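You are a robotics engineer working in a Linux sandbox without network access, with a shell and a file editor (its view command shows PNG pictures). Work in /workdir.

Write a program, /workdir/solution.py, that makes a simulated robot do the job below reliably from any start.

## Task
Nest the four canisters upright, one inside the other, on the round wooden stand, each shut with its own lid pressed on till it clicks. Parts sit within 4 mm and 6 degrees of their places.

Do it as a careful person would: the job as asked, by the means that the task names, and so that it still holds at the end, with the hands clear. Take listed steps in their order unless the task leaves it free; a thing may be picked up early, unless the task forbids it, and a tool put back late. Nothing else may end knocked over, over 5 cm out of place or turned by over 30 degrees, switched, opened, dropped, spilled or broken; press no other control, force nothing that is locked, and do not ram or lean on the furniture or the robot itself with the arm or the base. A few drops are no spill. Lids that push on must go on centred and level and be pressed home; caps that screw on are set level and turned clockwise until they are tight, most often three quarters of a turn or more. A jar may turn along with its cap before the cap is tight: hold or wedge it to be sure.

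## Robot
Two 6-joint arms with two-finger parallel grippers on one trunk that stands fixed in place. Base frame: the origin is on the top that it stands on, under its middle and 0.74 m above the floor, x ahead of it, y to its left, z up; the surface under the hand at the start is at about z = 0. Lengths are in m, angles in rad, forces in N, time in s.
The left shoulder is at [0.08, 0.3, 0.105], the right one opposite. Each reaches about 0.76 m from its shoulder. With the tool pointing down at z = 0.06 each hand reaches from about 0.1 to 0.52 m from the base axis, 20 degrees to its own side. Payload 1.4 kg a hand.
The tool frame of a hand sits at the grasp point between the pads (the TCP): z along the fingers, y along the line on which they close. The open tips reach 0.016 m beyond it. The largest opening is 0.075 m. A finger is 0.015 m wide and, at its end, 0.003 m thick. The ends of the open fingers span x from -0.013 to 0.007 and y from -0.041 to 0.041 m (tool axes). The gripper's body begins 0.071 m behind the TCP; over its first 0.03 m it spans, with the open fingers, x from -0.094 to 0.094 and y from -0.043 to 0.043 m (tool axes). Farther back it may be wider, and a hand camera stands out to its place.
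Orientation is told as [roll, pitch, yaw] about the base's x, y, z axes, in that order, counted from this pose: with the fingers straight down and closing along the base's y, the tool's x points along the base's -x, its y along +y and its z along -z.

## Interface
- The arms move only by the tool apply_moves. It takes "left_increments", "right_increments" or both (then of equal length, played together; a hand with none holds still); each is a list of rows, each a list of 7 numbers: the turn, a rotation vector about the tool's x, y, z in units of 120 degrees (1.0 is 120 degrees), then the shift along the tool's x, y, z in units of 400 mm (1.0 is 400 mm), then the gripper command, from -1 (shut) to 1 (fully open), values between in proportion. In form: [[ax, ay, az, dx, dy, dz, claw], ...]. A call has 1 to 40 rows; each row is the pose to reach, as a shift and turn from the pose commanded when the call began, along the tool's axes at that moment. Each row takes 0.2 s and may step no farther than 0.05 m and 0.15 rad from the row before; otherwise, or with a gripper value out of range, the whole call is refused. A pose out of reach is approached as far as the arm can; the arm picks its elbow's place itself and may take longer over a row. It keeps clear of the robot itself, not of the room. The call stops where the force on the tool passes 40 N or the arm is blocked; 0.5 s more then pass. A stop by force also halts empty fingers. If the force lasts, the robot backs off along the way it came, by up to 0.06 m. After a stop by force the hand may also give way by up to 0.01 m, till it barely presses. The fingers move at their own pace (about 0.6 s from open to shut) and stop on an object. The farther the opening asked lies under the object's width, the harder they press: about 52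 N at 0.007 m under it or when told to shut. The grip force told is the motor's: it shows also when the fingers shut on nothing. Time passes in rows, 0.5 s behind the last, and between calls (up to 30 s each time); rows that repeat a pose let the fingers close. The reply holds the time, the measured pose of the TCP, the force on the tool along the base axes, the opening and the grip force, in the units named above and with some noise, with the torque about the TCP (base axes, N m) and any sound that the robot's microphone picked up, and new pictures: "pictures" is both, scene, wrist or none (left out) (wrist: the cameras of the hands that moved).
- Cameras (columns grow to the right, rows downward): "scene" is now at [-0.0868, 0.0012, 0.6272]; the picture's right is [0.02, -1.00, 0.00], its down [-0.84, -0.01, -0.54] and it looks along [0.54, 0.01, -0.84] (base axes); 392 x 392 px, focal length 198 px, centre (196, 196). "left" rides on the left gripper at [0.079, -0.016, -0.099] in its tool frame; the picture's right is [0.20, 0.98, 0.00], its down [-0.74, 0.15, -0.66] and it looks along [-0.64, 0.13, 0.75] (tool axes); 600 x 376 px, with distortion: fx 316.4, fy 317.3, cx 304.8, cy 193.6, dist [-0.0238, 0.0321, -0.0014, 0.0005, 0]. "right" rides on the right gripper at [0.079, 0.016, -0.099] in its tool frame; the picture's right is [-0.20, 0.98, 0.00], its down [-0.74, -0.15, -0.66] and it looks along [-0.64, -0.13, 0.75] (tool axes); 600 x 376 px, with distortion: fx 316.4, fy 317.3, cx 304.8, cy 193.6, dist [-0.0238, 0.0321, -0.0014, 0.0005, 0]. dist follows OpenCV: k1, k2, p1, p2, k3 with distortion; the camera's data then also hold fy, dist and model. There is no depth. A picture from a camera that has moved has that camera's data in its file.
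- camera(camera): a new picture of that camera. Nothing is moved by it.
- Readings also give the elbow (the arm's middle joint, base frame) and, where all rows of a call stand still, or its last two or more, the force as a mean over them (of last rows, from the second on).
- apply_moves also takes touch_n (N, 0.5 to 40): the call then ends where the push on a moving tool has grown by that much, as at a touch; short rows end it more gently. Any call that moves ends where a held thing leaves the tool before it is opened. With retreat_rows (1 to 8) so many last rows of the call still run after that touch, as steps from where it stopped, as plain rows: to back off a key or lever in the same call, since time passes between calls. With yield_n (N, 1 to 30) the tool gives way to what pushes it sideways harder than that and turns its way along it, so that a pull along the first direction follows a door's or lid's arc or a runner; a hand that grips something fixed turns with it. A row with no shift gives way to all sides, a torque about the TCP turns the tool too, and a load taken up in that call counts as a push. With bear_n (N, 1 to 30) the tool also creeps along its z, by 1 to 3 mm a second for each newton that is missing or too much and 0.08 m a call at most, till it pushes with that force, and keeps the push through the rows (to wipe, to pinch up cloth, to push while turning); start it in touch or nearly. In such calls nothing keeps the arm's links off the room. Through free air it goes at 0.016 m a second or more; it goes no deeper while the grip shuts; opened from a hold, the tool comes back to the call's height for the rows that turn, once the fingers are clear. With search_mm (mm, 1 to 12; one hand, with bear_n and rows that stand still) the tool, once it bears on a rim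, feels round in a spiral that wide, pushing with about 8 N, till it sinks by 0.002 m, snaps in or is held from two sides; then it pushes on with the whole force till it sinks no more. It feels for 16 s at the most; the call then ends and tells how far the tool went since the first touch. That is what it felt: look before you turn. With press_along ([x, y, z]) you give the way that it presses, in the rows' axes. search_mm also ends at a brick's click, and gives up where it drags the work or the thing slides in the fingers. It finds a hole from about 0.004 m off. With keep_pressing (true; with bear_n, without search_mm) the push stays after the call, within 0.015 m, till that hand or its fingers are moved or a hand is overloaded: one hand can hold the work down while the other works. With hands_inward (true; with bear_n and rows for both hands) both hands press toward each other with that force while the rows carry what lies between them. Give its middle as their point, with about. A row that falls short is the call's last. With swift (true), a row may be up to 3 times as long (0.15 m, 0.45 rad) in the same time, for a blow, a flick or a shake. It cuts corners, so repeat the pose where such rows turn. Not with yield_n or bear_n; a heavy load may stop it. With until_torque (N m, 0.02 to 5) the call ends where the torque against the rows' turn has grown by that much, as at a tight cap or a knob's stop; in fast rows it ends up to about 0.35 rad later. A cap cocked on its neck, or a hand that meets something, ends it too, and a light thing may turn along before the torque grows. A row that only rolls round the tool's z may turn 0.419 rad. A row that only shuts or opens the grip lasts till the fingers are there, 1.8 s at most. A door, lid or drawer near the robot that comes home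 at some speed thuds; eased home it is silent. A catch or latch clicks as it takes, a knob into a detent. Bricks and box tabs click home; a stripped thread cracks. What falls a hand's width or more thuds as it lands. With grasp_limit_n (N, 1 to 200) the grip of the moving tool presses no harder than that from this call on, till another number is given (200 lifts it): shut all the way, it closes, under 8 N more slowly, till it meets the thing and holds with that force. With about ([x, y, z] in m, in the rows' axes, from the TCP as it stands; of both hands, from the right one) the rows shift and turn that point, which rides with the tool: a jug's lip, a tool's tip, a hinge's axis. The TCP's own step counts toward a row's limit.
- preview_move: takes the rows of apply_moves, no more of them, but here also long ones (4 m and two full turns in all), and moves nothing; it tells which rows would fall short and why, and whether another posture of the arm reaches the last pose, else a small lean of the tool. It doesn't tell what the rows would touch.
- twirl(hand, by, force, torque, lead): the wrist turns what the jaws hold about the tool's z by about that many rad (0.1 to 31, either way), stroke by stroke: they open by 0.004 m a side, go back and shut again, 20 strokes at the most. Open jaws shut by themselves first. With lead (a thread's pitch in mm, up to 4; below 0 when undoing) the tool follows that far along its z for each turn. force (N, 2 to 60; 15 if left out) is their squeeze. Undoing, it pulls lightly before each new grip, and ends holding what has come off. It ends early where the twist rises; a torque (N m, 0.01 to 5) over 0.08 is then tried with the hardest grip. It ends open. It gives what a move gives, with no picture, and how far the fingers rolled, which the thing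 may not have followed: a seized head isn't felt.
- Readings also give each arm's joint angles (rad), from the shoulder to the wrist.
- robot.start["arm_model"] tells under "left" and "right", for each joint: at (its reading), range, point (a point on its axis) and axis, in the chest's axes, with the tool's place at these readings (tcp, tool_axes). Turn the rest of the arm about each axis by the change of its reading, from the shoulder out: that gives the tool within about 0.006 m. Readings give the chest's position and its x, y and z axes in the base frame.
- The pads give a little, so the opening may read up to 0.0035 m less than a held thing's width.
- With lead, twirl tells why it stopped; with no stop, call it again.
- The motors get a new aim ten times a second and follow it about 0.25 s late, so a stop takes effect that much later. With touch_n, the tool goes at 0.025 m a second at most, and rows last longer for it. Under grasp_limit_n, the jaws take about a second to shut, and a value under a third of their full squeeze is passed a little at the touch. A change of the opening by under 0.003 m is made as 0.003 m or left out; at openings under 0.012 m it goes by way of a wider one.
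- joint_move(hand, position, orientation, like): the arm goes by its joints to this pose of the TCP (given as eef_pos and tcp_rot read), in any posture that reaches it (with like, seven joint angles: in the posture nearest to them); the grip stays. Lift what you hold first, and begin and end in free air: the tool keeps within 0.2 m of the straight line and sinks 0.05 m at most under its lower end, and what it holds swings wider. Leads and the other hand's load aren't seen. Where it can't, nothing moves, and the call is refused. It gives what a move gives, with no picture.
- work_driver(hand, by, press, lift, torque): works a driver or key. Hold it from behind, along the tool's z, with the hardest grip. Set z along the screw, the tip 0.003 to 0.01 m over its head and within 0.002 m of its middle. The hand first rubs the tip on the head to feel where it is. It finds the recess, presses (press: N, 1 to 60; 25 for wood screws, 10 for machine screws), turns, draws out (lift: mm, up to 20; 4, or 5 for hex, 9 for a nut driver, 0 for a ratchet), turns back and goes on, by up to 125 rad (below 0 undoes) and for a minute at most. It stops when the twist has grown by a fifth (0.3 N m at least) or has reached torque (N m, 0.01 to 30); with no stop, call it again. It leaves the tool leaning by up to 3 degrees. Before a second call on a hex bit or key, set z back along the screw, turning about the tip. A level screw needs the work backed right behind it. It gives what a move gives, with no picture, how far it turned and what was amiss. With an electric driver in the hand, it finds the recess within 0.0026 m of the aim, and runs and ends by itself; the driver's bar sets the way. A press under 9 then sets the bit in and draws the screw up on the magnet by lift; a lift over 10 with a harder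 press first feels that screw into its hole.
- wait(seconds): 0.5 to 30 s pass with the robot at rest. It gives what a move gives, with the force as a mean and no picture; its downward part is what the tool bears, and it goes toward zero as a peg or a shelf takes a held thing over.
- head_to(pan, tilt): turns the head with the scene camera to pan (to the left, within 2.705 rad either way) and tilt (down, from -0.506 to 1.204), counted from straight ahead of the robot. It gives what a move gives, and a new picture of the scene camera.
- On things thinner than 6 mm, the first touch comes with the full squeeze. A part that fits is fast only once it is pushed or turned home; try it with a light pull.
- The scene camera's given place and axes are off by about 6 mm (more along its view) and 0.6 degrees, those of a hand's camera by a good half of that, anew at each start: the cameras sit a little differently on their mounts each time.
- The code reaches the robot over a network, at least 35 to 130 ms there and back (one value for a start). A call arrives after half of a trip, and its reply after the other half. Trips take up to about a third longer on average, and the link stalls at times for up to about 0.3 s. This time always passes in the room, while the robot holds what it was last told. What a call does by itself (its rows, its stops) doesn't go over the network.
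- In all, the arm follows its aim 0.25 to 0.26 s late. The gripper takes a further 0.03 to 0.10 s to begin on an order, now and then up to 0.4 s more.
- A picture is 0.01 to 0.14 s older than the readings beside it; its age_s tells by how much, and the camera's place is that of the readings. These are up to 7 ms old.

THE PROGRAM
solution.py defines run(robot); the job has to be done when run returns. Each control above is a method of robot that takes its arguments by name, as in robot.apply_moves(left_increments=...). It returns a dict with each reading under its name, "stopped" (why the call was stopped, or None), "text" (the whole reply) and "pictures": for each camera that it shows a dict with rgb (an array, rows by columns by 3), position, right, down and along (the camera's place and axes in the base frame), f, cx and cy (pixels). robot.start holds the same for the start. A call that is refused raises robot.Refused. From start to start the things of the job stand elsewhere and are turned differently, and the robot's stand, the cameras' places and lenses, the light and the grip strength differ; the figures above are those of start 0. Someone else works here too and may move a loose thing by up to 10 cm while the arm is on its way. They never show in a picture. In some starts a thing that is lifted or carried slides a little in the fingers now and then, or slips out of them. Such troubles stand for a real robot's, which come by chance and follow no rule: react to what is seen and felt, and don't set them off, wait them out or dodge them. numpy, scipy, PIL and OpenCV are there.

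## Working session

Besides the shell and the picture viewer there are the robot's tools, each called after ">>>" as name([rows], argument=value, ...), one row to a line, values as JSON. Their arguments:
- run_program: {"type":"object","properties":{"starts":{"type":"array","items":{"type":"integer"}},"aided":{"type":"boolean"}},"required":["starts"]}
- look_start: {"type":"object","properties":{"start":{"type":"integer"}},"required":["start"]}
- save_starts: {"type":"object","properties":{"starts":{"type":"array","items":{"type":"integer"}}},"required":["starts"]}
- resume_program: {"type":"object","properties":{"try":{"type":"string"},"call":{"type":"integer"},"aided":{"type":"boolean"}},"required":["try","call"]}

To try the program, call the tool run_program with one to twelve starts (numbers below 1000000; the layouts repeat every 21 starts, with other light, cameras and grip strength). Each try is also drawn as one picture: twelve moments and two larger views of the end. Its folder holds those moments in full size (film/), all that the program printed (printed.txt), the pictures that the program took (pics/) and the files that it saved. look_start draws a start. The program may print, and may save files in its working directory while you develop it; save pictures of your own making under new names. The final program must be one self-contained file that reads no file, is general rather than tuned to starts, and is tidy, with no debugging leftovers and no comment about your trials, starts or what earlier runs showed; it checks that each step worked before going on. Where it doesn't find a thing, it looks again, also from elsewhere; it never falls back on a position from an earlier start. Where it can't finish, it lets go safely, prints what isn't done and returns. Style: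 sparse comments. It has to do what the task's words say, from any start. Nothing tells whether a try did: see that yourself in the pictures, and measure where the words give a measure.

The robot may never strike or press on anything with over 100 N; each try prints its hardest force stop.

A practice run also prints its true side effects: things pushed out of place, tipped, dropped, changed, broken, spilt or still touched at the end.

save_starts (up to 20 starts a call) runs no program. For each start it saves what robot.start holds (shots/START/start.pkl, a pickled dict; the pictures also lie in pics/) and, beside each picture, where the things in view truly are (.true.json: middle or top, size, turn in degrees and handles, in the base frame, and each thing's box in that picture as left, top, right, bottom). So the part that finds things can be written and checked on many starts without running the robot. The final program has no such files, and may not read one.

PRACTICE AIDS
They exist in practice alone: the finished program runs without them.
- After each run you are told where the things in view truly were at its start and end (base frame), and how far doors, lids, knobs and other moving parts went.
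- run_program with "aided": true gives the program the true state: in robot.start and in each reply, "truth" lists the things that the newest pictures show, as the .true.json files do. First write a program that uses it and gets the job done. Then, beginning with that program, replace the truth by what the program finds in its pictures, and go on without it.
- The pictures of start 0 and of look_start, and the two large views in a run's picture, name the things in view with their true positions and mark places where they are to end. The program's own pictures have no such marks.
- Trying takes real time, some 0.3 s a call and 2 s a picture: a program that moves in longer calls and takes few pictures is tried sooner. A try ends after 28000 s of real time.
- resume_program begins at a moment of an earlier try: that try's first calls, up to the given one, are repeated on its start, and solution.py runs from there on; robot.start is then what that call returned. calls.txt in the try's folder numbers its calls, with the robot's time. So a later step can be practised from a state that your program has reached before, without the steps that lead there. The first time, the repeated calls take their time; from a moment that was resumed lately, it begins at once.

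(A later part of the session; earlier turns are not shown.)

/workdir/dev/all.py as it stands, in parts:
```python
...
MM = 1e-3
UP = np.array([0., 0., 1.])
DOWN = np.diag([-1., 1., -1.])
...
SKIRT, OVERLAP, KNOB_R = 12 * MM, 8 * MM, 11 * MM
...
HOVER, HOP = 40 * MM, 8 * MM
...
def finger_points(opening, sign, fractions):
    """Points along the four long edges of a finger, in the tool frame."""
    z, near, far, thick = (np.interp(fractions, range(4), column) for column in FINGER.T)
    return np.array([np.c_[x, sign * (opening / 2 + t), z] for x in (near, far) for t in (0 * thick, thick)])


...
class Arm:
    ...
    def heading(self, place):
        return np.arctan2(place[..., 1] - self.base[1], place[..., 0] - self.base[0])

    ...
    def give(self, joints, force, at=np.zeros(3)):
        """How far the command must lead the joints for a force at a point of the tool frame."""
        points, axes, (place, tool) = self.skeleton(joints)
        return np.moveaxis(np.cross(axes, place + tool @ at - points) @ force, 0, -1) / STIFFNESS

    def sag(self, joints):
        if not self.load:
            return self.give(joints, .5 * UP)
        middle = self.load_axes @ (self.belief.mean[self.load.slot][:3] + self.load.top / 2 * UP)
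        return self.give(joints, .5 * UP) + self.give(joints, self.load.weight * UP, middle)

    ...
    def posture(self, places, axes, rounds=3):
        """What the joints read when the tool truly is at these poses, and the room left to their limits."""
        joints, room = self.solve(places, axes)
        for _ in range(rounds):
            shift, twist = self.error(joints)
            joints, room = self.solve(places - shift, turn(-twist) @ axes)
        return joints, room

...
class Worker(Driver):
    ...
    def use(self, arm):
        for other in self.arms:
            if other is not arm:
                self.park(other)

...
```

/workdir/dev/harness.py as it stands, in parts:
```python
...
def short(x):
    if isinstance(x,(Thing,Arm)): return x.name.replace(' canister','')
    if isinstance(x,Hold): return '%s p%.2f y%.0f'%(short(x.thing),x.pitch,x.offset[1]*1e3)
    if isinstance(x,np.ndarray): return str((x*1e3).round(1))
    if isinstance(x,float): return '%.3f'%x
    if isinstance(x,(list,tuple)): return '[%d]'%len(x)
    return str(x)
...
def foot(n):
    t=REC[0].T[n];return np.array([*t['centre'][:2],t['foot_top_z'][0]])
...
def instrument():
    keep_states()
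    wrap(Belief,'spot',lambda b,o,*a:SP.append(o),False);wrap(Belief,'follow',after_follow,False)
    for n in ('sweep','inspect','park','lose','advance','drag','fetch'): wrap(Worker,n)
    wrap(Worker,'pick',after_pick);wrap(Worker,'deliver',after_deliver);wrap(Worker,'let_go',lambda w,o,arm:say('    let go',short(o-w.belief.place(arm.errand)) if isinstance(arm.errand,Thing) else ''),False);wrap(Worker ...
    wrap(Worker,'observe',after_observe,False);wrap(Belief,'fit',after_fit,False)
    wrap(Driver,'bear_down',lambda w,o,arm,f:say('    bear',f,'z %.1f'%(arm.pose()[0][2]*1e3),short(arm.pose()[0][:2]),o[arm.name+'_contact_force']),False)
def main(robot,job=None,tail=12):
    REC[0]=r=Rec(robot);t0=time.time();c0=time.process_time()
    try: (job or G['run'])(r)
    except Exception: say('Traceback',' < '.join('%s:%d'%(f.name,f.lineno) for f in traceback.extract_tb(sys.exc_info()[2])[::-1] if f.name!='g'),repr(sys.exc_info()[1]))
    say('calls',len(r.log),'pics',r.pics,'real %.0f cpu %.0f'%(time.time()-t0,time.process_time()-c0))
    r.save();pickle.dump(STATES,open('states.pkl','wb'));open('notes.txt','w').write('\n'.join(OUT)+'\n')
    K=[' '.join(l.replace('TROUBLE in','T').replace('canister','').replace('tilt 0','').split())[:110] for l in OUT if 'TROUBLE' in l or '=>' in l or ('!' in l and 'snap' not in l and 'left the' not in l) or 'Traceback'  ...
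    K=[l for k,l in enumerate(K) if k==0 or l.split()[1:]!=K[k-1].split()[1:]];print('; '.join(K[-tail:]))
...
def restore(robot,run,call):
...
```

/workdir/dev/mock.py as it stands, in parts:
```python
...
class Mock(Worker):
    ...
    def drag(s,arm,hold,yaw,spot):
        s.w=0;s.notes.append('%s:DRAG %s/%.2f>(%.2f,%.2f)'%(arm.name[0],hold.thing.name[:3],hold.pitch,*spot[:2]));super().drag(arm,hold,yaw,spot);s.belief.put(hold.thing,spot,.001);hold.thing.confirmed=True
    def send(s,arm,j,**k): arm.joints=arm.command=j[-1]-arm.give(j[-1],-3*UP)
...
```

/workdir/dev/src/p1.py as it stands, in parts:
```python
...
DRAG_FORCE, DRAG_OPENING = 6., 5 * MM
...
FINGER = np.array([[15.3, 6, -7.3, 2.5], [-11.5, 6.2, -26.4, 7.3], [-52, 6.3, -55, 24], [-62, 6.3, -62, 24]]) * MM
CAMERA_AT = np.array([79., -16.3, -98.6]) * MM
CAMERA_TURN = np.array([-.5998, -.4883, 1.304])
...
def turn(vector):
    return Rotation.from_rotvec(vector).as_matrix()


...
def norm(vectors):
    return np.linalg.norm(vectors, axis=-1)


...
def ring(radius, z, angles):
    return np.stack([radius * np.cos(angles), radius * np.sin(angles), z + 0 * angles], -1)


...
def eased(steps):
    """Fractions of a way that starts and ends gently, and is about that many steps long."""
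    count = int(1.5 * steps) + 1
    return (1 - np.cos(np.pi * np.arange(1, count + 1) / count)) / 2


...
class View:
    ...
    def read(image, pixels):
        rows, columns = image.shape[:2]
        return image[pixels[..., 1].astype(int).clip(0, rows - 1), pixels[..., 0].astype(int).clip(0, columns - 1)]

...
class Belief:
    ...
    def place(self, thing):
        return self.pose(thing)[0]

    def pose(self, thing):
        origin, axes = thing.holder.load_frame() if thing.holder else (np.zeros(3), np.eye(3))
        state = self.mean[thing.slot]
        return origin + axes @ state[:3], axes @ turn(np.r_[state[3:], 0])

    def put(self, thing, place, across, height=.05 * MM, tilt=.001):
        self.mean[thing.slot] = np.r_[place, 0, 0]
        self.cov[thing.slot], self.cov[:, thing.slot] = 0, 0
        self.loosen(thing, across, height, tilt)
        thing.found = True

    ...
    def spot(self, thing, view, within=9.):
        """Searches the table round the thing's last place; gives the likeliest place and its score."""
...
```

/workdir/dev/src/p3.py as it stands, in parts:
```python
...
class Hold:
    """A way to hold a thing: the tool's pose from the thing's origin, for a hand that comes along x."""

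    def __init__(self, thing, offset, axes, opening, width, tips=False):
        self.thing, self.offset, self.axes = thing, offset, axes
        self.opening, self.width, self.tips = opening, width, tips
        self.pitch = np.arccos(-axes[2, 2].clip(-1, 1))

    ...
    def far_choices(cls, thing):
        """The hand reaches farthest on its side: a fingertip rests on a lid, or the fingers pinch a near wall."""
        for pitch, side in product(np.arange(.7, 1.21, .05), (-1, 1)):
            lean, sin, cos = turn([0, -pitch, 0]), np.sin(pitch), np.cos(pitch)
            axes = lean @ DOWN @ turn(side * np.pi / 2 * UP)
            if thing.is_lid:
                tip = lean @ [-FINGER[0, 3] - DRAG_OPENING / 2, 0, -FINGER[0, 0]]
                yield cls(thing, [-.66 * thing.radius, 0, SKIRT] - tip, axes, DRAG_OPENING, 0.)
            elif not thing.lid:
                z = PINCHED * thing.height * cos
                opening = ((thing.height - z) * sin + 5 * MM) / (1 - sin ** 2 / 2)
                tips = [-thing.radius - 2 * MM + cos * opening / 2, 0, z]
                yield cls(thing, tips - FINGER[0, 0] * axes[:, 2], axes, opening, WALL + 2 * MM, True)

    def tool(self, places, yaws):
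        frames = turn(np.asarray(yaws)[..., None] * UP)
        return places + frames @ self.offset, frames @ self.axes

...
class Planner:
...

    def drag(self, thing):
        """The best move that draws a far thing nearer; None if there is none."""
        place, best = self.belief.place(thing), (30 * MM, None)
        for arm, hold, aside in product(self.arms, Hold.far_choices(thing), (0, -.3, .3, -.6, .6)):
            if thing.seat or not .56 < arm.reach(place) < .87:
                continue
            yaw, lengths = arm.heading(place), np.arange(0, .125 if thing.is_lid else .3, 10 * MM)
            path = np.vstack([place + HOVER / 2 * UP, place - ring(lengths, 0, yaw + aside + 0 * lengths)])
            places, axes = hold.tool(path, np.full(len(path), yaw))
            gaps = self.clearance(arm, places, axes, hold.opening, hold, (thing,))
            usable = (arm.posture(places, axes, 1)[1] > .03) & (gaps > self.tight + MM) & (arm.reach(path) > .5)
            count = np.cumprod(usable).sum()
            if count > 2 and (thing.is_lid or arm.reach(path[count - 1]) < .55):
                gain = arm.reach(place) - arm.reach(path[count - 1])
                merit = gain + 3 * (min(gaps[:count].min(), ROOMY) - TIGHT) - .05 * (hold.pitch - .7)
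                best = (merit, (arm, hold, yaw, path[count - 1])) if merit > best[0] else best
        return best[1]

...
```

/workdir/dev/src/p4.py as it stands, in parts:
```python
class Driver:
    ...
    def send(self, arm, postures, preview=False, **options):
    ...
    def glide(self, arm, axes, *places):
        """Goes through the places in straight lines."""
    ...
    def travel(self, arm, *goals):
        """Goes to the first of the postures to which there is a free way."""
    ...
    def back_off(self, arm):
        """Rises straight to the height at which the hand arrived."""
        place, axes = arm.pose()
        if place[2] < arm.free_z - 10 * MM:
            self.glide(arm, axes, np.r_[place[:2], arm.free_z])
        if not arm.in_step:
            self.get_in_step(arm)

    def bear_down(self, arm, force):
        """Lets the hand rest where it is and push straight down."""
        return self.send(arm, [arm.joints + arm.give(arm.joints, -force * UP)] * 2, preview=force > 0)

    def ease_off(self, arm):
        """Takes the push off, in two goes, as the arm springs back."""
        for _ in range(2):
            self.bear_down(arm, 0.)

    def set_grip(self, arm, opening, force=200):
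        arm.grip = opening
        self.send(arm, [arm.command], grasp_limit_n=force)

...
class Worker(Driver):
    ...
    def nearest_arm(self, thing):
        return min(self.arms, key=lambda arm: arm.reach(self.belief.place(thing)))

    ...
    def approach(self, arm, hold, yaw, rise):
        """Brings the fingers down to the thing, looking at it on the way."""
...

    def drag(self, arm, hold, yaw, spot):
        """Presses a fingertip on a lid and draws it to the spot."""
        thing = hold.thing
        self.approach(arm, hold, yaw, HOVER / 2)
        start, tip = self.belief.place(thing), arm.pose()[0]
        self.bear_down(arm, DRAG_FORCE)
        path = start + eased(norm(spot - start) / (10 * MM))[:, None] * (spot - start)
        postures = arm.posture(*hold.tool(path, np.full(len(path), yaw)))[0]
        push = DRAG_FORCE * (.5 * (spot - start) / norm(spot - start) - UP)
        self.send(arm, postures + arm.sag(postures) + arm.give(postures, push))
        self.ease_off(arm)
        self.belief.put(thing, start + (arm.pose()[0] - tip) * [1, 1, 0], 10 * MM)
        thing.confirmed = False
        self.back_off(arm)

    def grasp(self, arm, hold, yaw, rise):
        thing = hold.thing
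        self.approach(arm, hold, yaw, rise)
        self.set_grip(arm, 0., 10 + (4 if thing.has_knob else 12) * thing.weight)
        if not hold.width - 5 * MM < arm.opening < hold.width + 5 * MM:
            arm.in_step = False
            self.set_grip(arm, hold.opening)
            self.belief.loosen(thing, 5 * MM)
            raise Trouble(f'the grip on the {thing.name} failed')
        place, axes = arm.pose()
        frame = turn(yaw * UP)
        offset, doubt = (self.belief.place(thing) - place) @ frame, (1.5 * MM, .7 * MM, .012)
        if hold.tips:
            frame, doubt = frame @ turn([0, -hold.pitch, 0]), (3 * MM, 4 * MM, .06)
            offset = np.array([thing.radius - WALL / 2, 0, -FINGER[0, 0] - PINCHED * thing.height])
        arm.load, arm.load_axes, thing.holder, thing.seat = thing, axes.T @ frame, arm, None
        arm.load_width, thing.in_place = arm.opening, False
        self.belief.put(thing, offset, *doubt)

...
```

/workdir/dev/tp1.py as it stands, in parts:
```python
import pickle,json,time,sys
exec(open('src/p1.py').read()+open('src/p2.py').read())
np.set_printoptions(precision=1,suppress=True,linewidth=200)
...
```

>>> resume_program(try="048_start115", call=142, aided=true)

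```text
start 115: the program ran to its end; ended at 344 s after 25 calls; force stops 0; side effects: none; picture: runs/049_start115/film.png
truly, at the start (base frame, m): wooden stand middle [0.425, -0.25, 0.011], turned 90.0 degrees; flour canister middle [0.203, -0.42, 0.062], turned -9.0 degrees; sugar canister middle [0.242, -0.125, 0.048], turned 91.0 degrees; coffee canister middle [0.341, 0.131, 0.035], turned -128.0 degrees; tea canister middle [0.29, -0.576, 0.021], turned -149.0 degrees; large canister lid middle [0.559, -0.025, 0.014], turned 22.0 degrees; medium canister lid middle [0.551, -0.439, 0.014], turned -4.0 degrees; small canister lid middle [0.656, -0.59, 0.014], turned 8.0 degrees; tiny canister lid middle [0.49, 0.209, 0.014], turned -16.0 degrees
truly, at the end (base frame, m): wooden stand middle [0.425, -0.25, 0.011], turned 90.0 degrees; flour canister middle [0.203, -0.42, 0.062], turned -9.0 degrees; sugar canister middle [0.242, -0.125, 0.048], turned 91.0 degrees; coffee canister middle [0.341, 0.131, 0.035], turned -128.0 degrees; large canister lid middle [0.559, -0.025, 0.014], turned 22.0 degrees; medium canister lid middle [0.551, -0.439, 0.014], turned -4.0 degrees; small canister lid middle [0.647, -0.588, 0.014], turned 8.0 degrees; tiny canister lid middle [0.341, 0.131, 0.052], turned -42.0 degrees
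pitch 0.7999999999999998 dir [-114.1  -35.7    0. ] tip [-2.   0.1 -4.3]
0 want [-0.9 -0.3  0. ] tip [-3.  -1.4 -4.2] lid [0. 0. 0.] 0 [4.9 0.9 5.1]
1 want [-3.4 -1.1  0. ] tip [-5.3 -2.  -4.3] lid [-0.9 -0.4  0. ] 0 [6.1 0.8 5.2]
2 want [-7.6 -2.4  0. ] tip [-9.3 -3.7 -4.3] lid [-2.2  0.   0. ] 0 [4.2 0.7 4.9]
3 want [-13.3  -4.2   0. ] tip [-16.1  -5.8  -4. ] lid [-4.  -0.9  0. ] 0 [6.5 2.1 5.8]
4 want [-20.4  -6.4   0. ] tip [-23.5  -8.5  -4.2] lid [-7.2 -1.3  0. ] 0 [3.6 1.5 5.8]
5 want [-28.5  -8.9   0. ] tip [-39.8 -11.6 -15. ] lid [-9.  -2.2  0. ] 0 [-3.5  0.6  6.9]
6 want [-37.5 -11.7   0. ] tip [-42.2 -12.6 -14.2] lid [-9.  -2.2  0. ] 0 [6.7 2.2 3.6]
7 want [-47.2 -14.7   0. ] tip [-50.1 -15.  -14.3] lid [-9.  -2.2  0. ] 0 [6.  1.1 3.1]
8 want [-57.1 -17.8   0. ] tip [-60.1 -17.2 -14. ] lid [-9.  -2.2  0. ] 0 [5.9 2.3 4.8]
9 want [-67.  -20.9   0. ] tip [-70.4 -20.1 -13.8] lid [-9.  -2.2  0. ] 0 [8.1 2.3 3.4]
160 calls 25 pics 13 real 27 cpu 1
```

```bash
cd /workdir/dev; cat > xdrag.py <<'E'
from harness import *
import harness
def job(r,run,call,cases,name='small lid',L=14*MM):
    w=restore(r,run,call);thing=w.things[name];arm=w.nearest_arm(thing);w.use(arm);first=True
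    for pitch,roll,force,opening,frac in cases:
        axes=turn([0,-pitch,0])@DOWN@turn(np.radians(roll)*UP)
        corners=np.vstack([finger_points(max(opening,0),s,[0]).reshape(-1,3) for s in (-1,1)])@axes.T
        low=corners[corners[:,2]<corners[:,2].min()+.5*MM].mean(0)
        hold=Hold(thing,np.array([-frac*thing.radius,0,SKIRT])-low,axes,opening,0.)
        yaw=arm.heading(w.belief.place(thing))
        try:
            if first: w.approach(arm,hold,yaw,HOVER/2);w.back_off(arm);first=False
            w.set_grip(arm,opening)
            start=w.belief.place(thing)
            w.travel(arm,arm.posture(*hold.tool(start+20*MM*UP,yaw))[0])
            w.glide(arm,*hold.tool(start,yaw)[::-1])
            t0=foot(name);w.bear_down(arm,force);tip0=arm.pose()[0]
            out=[]
            for a,b in ((0,-L),(-L,0)):
                path=start+ring(a+(b-a)*eased(2),0,yaw+0*eased(2))
                postures=arm.posture(*hold.tool(path,np.full(len(path),yaw)))[0]
                push=force*(.5*ring(np.sign(b-a),0,yaw)-UP)
                rep=w.send(arm,postures+arm.sag(postures)+arm.give(postures,push),pictures='wrist')
                d=ring(1,0,yaw)
                out.append('%.0f/%.0f'%((arm.pose()[0]-tip0)@d*1e3,(foot(name)-t0)@d*1e3))
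            w.belief.mean[thing.slot][:2]+=(foot(name)-t0)[:2]
            w.ease_off(arm);w.back_off(arm)
            print(pitch,roll,force,opening,frac,'g%.0f'%rep[arm.name+'_grip_force'],*out)
        except Trouble as e:
            print(pitch,roll,force,'T',str(e)[:60]);w.back_off(arm)
E
cat > ../solution.py <<'E'
import sys; sys.path.insert(0,'/workdir/dev')
import harness,xdrag
harness.instrument()
C=[(.8,90,6,.005,.42),(.8,90,6,.005,.55),(.8,90,10,.005,.42),(.8,90,3,.005,.42),(.8,90,15,.005,.42),(.8,90,6,0,.42),(.8,90,10,0,.42),(.7,90,6,.005,.42),(.9,90,6,.005,.42),(1.,90,6,.005,.42),(1.1,90,6,.005,.42),(.8,-90,6,.005,.42),(.8,60,6,.005,.42),(.8,110,6,.005,.42),(.8,90,6,.012,.42),(.8,0,6,.005,.45),(.8,0,6,0,.45)]
def run(robot):
    harness.main(robot,lambda r:xdrag.job(r,'048_start115',136,C),3)
E
```

```text
(no output)
```

>>> resume_program(try="048_start115", call=142, aided=true)

```text
start 115: the program ran to its end; ended at 585 s after 186 calls; force stops 0; side effects: none; picture: runs/050_start115/film.png
truly, at the start (base frame, m): wooden stand middle [0.425, -0.25, 0.011], turned 90.0 degrees; flour canister middle [0.203, -0.42, 0.062], turned -9.0 degrees; sugar canister middle [0.242, -0.125, 0.048], turned 91.0 degrees; coffee canister middle [0.341, 0.131, 0.035], turned -128.0 degrees; tea canister middle [0.29, -0.576, 0.021], turned -149.0 degrees; large canister lid middle [0.559, -0.025, 0.014], turned 22.0 degrees; medium canister lid middle [0.551, -0.439, 0.014], turned -4.0 degrees; small canister lid middle [0.656, -0.59, 0.014], turned 8.0 degrees; tiny canister lid middle [0.49, 0.209, 0.014], turned -16.0 degrees
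truly, at the end (base frame, m): wooden stand middle [0.425, -0.25, 0.011], turned 90.0 degrees; flour canister middle [0.203, -0.42, 0.062], turned -9.0 degrees; sugar canister middle [0.242, -0.125, 0.048], turned 91.0 degrees; coffee canister middle [0.341, 0.131, 0.035], turned -128.0 degrees; large canister lid middle [0.559, -0.025, 0.014], turned 22.0 degrees; medium canister lid middle [0.551, -0.439, 0.014], turned -4.0 degrees; small canister lid middle [0.628, -0.575, 0.014], turned 8.0 degrees; tiny canister lid middle [0.341, 0.131, 0.052], turned -42.0 degrees
0.8 90 6 0.005 0.42 g0 -17/-7 -4/-2
0.8 90 6 0.005 0.55 g0 -11/-7 4/-6
0.8 90 10 0.005 0.42 g0 -12/-11 3/-4
0.8 90 3 0.005 0.42 g0 -8/-1 1/1
0.8 90 15 0.005 0.42 g0 -16/-12 6/-3
0.8 90 6 0 0.42 g39 -9/-4 3/-2
0.8 90 10 0 0.42 g39 -14/-13 4/-9
0.7 90 6 0.005 0.42 g0 -7/-7 5/4
0.9 90 6 0.005 0.42 g0 -10/-9 3/-4
1.0 90 6 0.005 0.42 g0 -11/-10 1/1
1.1 90 6 0.005 0.42 g0 -11/-10 0/0
0.8 -90 6 0.005 0.42 g0 -9/-8 5/-7
0.8 60 6 0.005 0.42 g0 -9/-3 5/-3
0.8 110 6 0.005 0.42 g0 -9/-8 2/2
0.8 90 6 0.012 0.42 g0 -10/-4 3/-1
0.8 0 6 0.005 0.45 g0 -11/-4 7/-4
0.8 0 6 0 0.45 g42 -11/-5 7/-5
305 calls 170 pics 36 real 181 cpu 3
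```

```bash
cd /workdir/dev; python - <<'E'
s=open('xdrag.py').read()
s=s.replace("np.array([-frac*thing.radius,0,SKIRT])-low","(np.array([-frac*thing.radius,0,SKIRT]) if frac>0 else np.array([KNOB_R+4*MM*np.tan(pitch+.17),0,thing.top-4*MM]))-low")
s=s.replace("((0,-L),(-L,0))","((0,-L),(-L,0 if frac>0 else -2*L))")
s=s.replace("def job(r,run,call,cases,name='small lid',L=14*MM):\n    w=restore(r,run,call);","def job(w,r,cases,name='small lid',L=14*MM):\n    ")
open('xdrag.py','w').write(s)
E
cat > ../solution.py <<'E'
import sys; sys.path.insert(0,'/workdir/dev')
import harness,xdrag
harness.instrument()
C=[(p,ro,6,.005,.42) for p in (.7,.8,.9,1.,1.1) for ro in (80,90,100,110)]
D=[(.9,90,6,.005,0),(1.0,90,4,.005,0),(1.1,90,6,.005,0),(1.15,90,6,.005,0)]
def job(r):
    w=harness.restore(r,'048_start115',136);xdrag.job(w,r,C,'medium lid',.022);xdrag.job(w,r,D,'small lid',.012)
def run(robot):
    harness.main(robot,job,3)
E
```

```text
(no output)
```

>>> resume_program(try="048_start115", call=142, aided=true)

```text
start 115: the program ran to its end; ended at 660 s after 269 calls; force stops 0; side effects: none; picture: runs/051_start115/film.png
truly, at the start (base frame, m): wooden stand middle [0.425, -0.25, 0.011], turned 90.0 degrees; flour canister middle [0.203, -0.42, 0.062], turned -9.0 degrees; sugar canister middle [0.242, -0.125, 0.048], turned 91.0 degrees; coffee canister middle [0.341, 0.131, 0.035], turned -128.0 degrees; tea canister middle [0.29, -0.576, 0.021], turned -149.0 degrees; large canister lid middle [0.559, -0.025, 0.014], turned 22.0 degrees; medium canister lid middle [0.551, -0.439, 0.014], turned -4.0 degrees; small canister lid middle [0.656, -0.59, 0.014], turned 8.0 degrees; tiny canister lid middle [0.49, 0.209, 0.014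], turned -16.0 degrees
truly, at the end (base frame, m): wooden stand middle [0.425, -0.25, 0.011], turned 90.0 degrees; flour canister middle [0.173, -0.432, 0.062], turned 0.0 degrees; sugar canister middle [0.242, -0.125, 0.048], turned 91.0 degrees; coffee canister middle [0.341, 0.131, 0.035], turned -128.0 degrees; large canister lid middle [0.559, -0.025, 0.014], turned 22.0 degrees; medium canister lid middle [0.559, -0.432, 0.014], turned -3.0 degrees; small canister lid middle [0.584, -0.545, 0.014], turned 7.0 degrees; tiny canister lid middle [0.341, 0.131, 0.052], turned -42.0 degrees
0.7 80 6 0.005 0.42 g0 -18/-19 4/3
0.7 90 6 0.005 0.42 g0 -21/-20 1/0
0.7 100 6 0.005 0.42 g0 -18/-18 3/3
0.7 110 6 0.005 0.42 g0 -18/-17 2/2
0.8 80 6 0.005 0.42 g0 -20/-20 1/1
0.8 90 6 0.005 0.42 g0 -20/-19 2/-10
0.8 100 6 0.005 0.42 g0 -18/-17 2/3
0.8 110 6 0.005 0.42 g0 -19/-20 1/1
0.9 80 6 0.005 0.42 g0 -21/-20 0/0
0.9 90 6 0.005 0.42 g0 -20/-20 1/1
0.9 100 6 0.005 0.42 g0 -20/-19 3/2
0.9 110 6 0.005 0.42 g0 -19/-19 1/1
1.0 80 6 0.005 0.42 g0 -20/-19 -0/0
1.0 90 6 0.005 0.42 g0 -19/-19 1/0
1.0 100 6 0.005 0.42 g0 -19/-18 0/-0
1.0 110 6 0.005 0.42 g0 -20/-20 0/-0
1.1 80 6 0.005 0.42 g0 -19/-18 1/0
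1.1 90 6 0.005 0.42 g0 -20/-20 -1/-1
1.1 100 6 0.005 0.42 g0 -23/-22 -2/-2
1.1 110 6 0.005 0.42 g0 -18/-17 -1/-0
0.9 90 6 0.005 0 g0 -9/-9 -22/-22
1.0 90 4 0.005 0 g0 -7/-6 -20/-19
1.1 90 6 0.005 0 g0 -8/-7 -19/-19
1.15 90 6 0.005 0 g0 -10/-9 -22/-22
381 calls 246 pics 52 real 302 cpu 4
```

```bash
cd /workdir/dev; python - <<'E'
def sub(f,a,b):
    s=open(f).read();assert s.count(a)==1,(f,a,s.count(a));open(f,'w').write(s.replace(a,b))
sub('src/p3.py','''opening, width, tips=False):
        self.thing, self.offset, self.axes = thing, offset, axes
        self.opening, self.width, self.tips = opening, width, tips
''','''opening, width, tips=False, stroke=1.):
        self.thing, self.offset, self.axes = thing, offset, axes
        self.opening, self.width, self.tips, self.stroke = opening, width, tips, stroke
''')
sub('src/p3.py','''        """The hand reaches farthest on its side: a fingertip rests on a lid, or the fingers pinch a near wall."""
''','''        """The hand reaches farthest on its side. It pinches a canister's near wall, or hooks a fingertip behind a
        lid's knob, or rests it on the lid, in strokes so short that it cannot slide off the edge.
        """
''')
sub('src/p3.py','''                yield cls(thing, [-.66 * thing.radius, 0, SKIRT] - tip, axes, DRAG_OPENING, 0.)
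''','''                behind = [KNOB_R + 2 * MM + 4 * MM * np.tan(pitch + FINGER_TAPER), 0, thing.top - 4 * MM]
                yield cls(thing, behind - tip, axes, DRAG_OPENING, 0.)
                yield cls(thing, [-.66 * thing.radius, 0, SKIRT] - tip, axes, DRAG_OPENING, 0., stroke=thing.radius / 4)
''')
sub('src/p1.py','CAMERA_AT =','FINGER_TAPER = .17\nCAMERA_AT =')
sub('src/p3.py','place, best = self.belief.place(thing), (30 * MM, None)','place, best = self.belief.place(thing), (-np.inf, None)')
sub('src/p3.py','''            yaw, lengths = arm.heading(place), np.arange(0, .125 if thing.is_lid else .3, 10 * MM)
''','''            yaw = arm.heading(place)
            lengths = np.arange(0, min(4.5 * hold.stroke, .125 if thing.is_lid else .3), 10 * MM)
''')
sub('src/p3.py','if count > 2 and (thing.is_lid','if count > 4 and (thing.is_lid')
s=open('src/p4.py').read()
a=s.index('    def drag(');b=s.index('    def grasp(')
s=s[:a]+'''    def drag(self, arm, hold, yaw, spot):
        """Presses a fingertip on a lid and draws it toward the spot."""
        thing = hold.thing
        way = spot - self.belief.place(thing)
        strokes = int(norm(way) / hold.stroke) + 1
        for _ in range(strokes):
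            self.approach(arm, hold, yaw, HOVER / 2)
            start, tip = self.belief.place(thing), arm.pose()[0]
            self.bear_down(arm, DRAG_FORCE)
            path = start + eased(norm(way) / strokes / (10 * MM))[:, None] * way / strokes
            postures = arm.posture(*hold.tool(path, np.full(len(path), yaw)))[0]
            push = DRAG_FORCE * (.5 * way / norm(way) - UP)
            self.send(arm, postures + arm.sag(postures) + arm.give(postures, push))
            self.ease_off(arm)
            self.belief.put(thing, start + (arm.pose()[0] - tip) * [1, 1, 0], 8 * MM)
            self.back_off(arm)
        thing.confirmed = False

'''+s[b:]
open('src/p4.py','w').write(s)
sub('mock.py',"s.notes.append('%s:DRAG %s/","s.notes.append('%s:'+('DRAG' if hold.stroke<1 else 'HOOK')+' %s/")
sub('mock.py',"s.notes.append('%s:'+('DRAG' if hold.stroke<1 else 'HOOK')+' %s/%.2f>(%.2f,%.2f)'%(","s.notes.append(('%s:'+('DRAG' if hold.stroke<1 else 'HOOK')+' %s/%.2f>(%.2f,%.2f)')%(")
sub('harness.py',"return '%s p%.2f y%.0f'%(short(x.thing),x.pitch,x.offset[1]*1e3)","return '%s p%.2f x%.0f y%.0f'%(short(x.thing),x.pitch,x.offset[0]*1e3,x.offset[1]*1e3)")
E
awk 'length>120' src/*.py; cat /tmp/mk/out.txt | grep -c OK; python why.py 1104 | cut -c1-330 | grep -v '\. \. \. \. \. \. \. \. \. | put \. \. \. \. \. \. \. \. \.'; ./mk.sh 5 10 11 14
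```

```text
83
sugar canister flour canister [('sta', [0.24, -0.26]), ('flo', [0.24, -0.26]), ('sug', [0.32, 0.16]), ('lar', [0.25, -0.57])]
left reach 0.30 0.59
  0.05 pick 60 60 60 60 60 60 60 60 60 | put . . . . . . . . .
  0.20 pick 60 60 60 60 60 60 60 60 60 | put . . . . . . . . .
  0.33 pick 58 58 58 58 58 58 58 58 58 | put . . . . . . . . .
  0.46 pick 55 55 55 55 55 55 55 55 55 | put . . . . . . . . .
  0.60 pick 44 44 44 44 44 44 44 . . | put . . . . . . . . .
  0.74 pick 35 35 35 35 35 35 35 . . | put . . . . . . . . .
  0.86 pick 29 29 29 29 29 29 29 . . | put . . . . . . . . .
right reach 0.53 0.18
  0.60 pick 14 15 10 . . . . . . | put -10 . . . . . . . .
  0.74 pick 15 16 14 17 8 . . . . | put -28 -4 -28 . . . . . .
  0.86 pick 15 16 14 18 12 . . . . | put -42 -5 -33 . . . . . .
1.5
sugar canister [([0.26, 0.04], 1.5), ([0.32, 0.0], 1.5), ([0.2, 0.0], 1.5), ([0.38, -0.06], 1.5), ([0.2, 0.08], 1.5), ([0.44, -0.12], 1.5), ([0.44, -0.42], 1.5), ([0.48, -0.32], 0.0), ([0.48, -0.22], 0.0), ([0.32, 0.08], 1.5), ([0.26, -0.04], 1.5), ([0.26, 0.12], 1.5), ([0.38, 0.04], 1.5), ([0.44, -0.5], 1.5)]
flour canister [([0.2, -0.04], 5), ([0.28, -0.06], 5), ([0.38, -0.08], 5), ([0.16, 0.04], 5), ([0.44, -0.04], 5), ([0.5, 0.0], 5), ([0.44, -0.12], 5), ([0.5, -0.08], 5), ([0.48, -0.18], 5), ([0.54, -0.14], 5), ([0.4, -0.18], 5), ([0.48, -0.26], 5), ([0.54, -0.22], 5), ([0.46, -0.34], 5)]
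route from now [('left', [1.65, 0.22, 0.21, 0.0, 0.25, -0.0], array([0.1])), ('right', [0.42, 0.17, 0.17, 0.0, 0.13, -0.0], array([0.]))]
5 OK    r:tea/0.05>(0.32,0.00) l:tin/0.20 l:tea/0.20 r:sma/0.46>(0.34,0.02) l:sma/0.05 l:cof/0.33 r:med/0.20 l:HOOK lar/0.90>(0.57,0.05) r:flo/0.20 r:sug/0.60 l:lar/0.60>(0.28,0.02) r:lar/0.33 27s
10 OK    r:tea/0.05>(0.22,0.04) l:tin/0.05 l:tea/0.05 r:DRAG sma/0.75>(0.61,-0.57) r:sma/0.74>(0.18,0.06) l:sma/0.05 r:cof/0.46 r:med/0.46 r:flo/0.20 r:sug/0.60 r:lar/0.60 24s
11 OK    r:tea/0.90FETCH>(0.44,-0.36) r:tin/0.60 r:tea/0.05 r:HOOK sma/0.90>(0.63,-0.29) r:sma/0.60 r:cof/0.33 r:med/0.33 r:flo/0.20 r:sug/0.60 r:lar/0.33 22s
14 OK    r:tea/0.74>(0.18,0.04) l:tin/0.05 r:tea/0.05 r:sug/0.05>(0.16,0.06) r:DRAG sma/1.05>(0.78,-0.42) r:DRAG sma/0.85>(0.73,-0.41) r:HOOK sma/0.85>(0.61,-0.39) r:sma/0.60 l:cof/0.33 r:med/0.46 r:flo/0.20 r:sug/0.60 r:lar/0.33 40s
```

```bash
cd /workdir/dev; ls; wc -l src/*.py; cat res.sh; cat mk.sh; cat n.sh
```

```text
__pycache__
a.png
a1.py
a2.py
a3.py
a4.py
all.py
b.png
ba0.pkl
ba17.pkl
ba3.pkl
c1.py
cal.pkl
cal.py
cal2.pkl
chains
cm.py
cr2.py
creep.py
crop.py
ev.py
f1.py
f2.py
far.py
far2.py
far3.py
far4.py
final.py
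fit.py
fit0.pkl
fit17.pkl
fit3.pkl
geo.py
harness.py
held.py
held_lib.py
jl.py
kin.py
kin0.py
lg.py
list.py
list.txt
list2.py
m0.png
m1.png
m2.png
m3.png
mk.sh
mock.py
mont.py
mv.py
n.sh
off.py
ov.py
pics.py
play.py
play2.py
plot.py
prep.py
r1.py
raw.py
replay.py
res.sh
s1.py
s2.py
s3.py
sc.sh
score.py
slides.py
src
src_033
src_042
src_047
subs.py
t1.py
t2.py
t3.py
t4.py
t5.py
t6.py
t7.py
tl.py
tp1.py
tp2.py
tp3.py
tp4.py
tp5.py
tp6.py
tp7.py
w0.png
w1.png
w2.png
w3.png
w4.png
why.py
x1.py
x2.py
x3.py
x4.py
x5.py
x6.cfg
x6.py
x7.py
xdrag.py
xdrag2.py
xl.py
  551 src/p1.py
  228 src/p2.py
  340 src/p3.py
  618 src/p4.py
 1737 total
#!/bin/bash
# res.sh RUN CALL : make solution.py resume from that checkpoint; no args: whole job
if [ -z "$1" ]; then J="None"; else J="lambda r: harness.restore(r,'$1',$2).work()"; fi
cat > /workdir/solution.py <<F
import sys; sys.path.insert(0,'/workdir/dev')
import harness
harness.instrument()
def run(robot):
    harness.main(robot,$J,${3:-16})
F
#!/bin/bash
# usage: mk.sh starts...
export OMP_NUM_THREADS=1 OPENBLAS_NUM_THREADS=1
python -c "import harness"
printf '%s\n' "$@" | xargs -P2 -I{} timeout 500 python mock.py {} 2>&1 | sort -n | cut -c1-420
#!/bin/bash
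grep -v '^ *File\|^ *[~^]' /workdir/runs/$1/notes.txt | cut -c1-170 | awk -v a=${2:-0} -v b=${3:-99999} '$1+0>=a && $1+0<=b'
```

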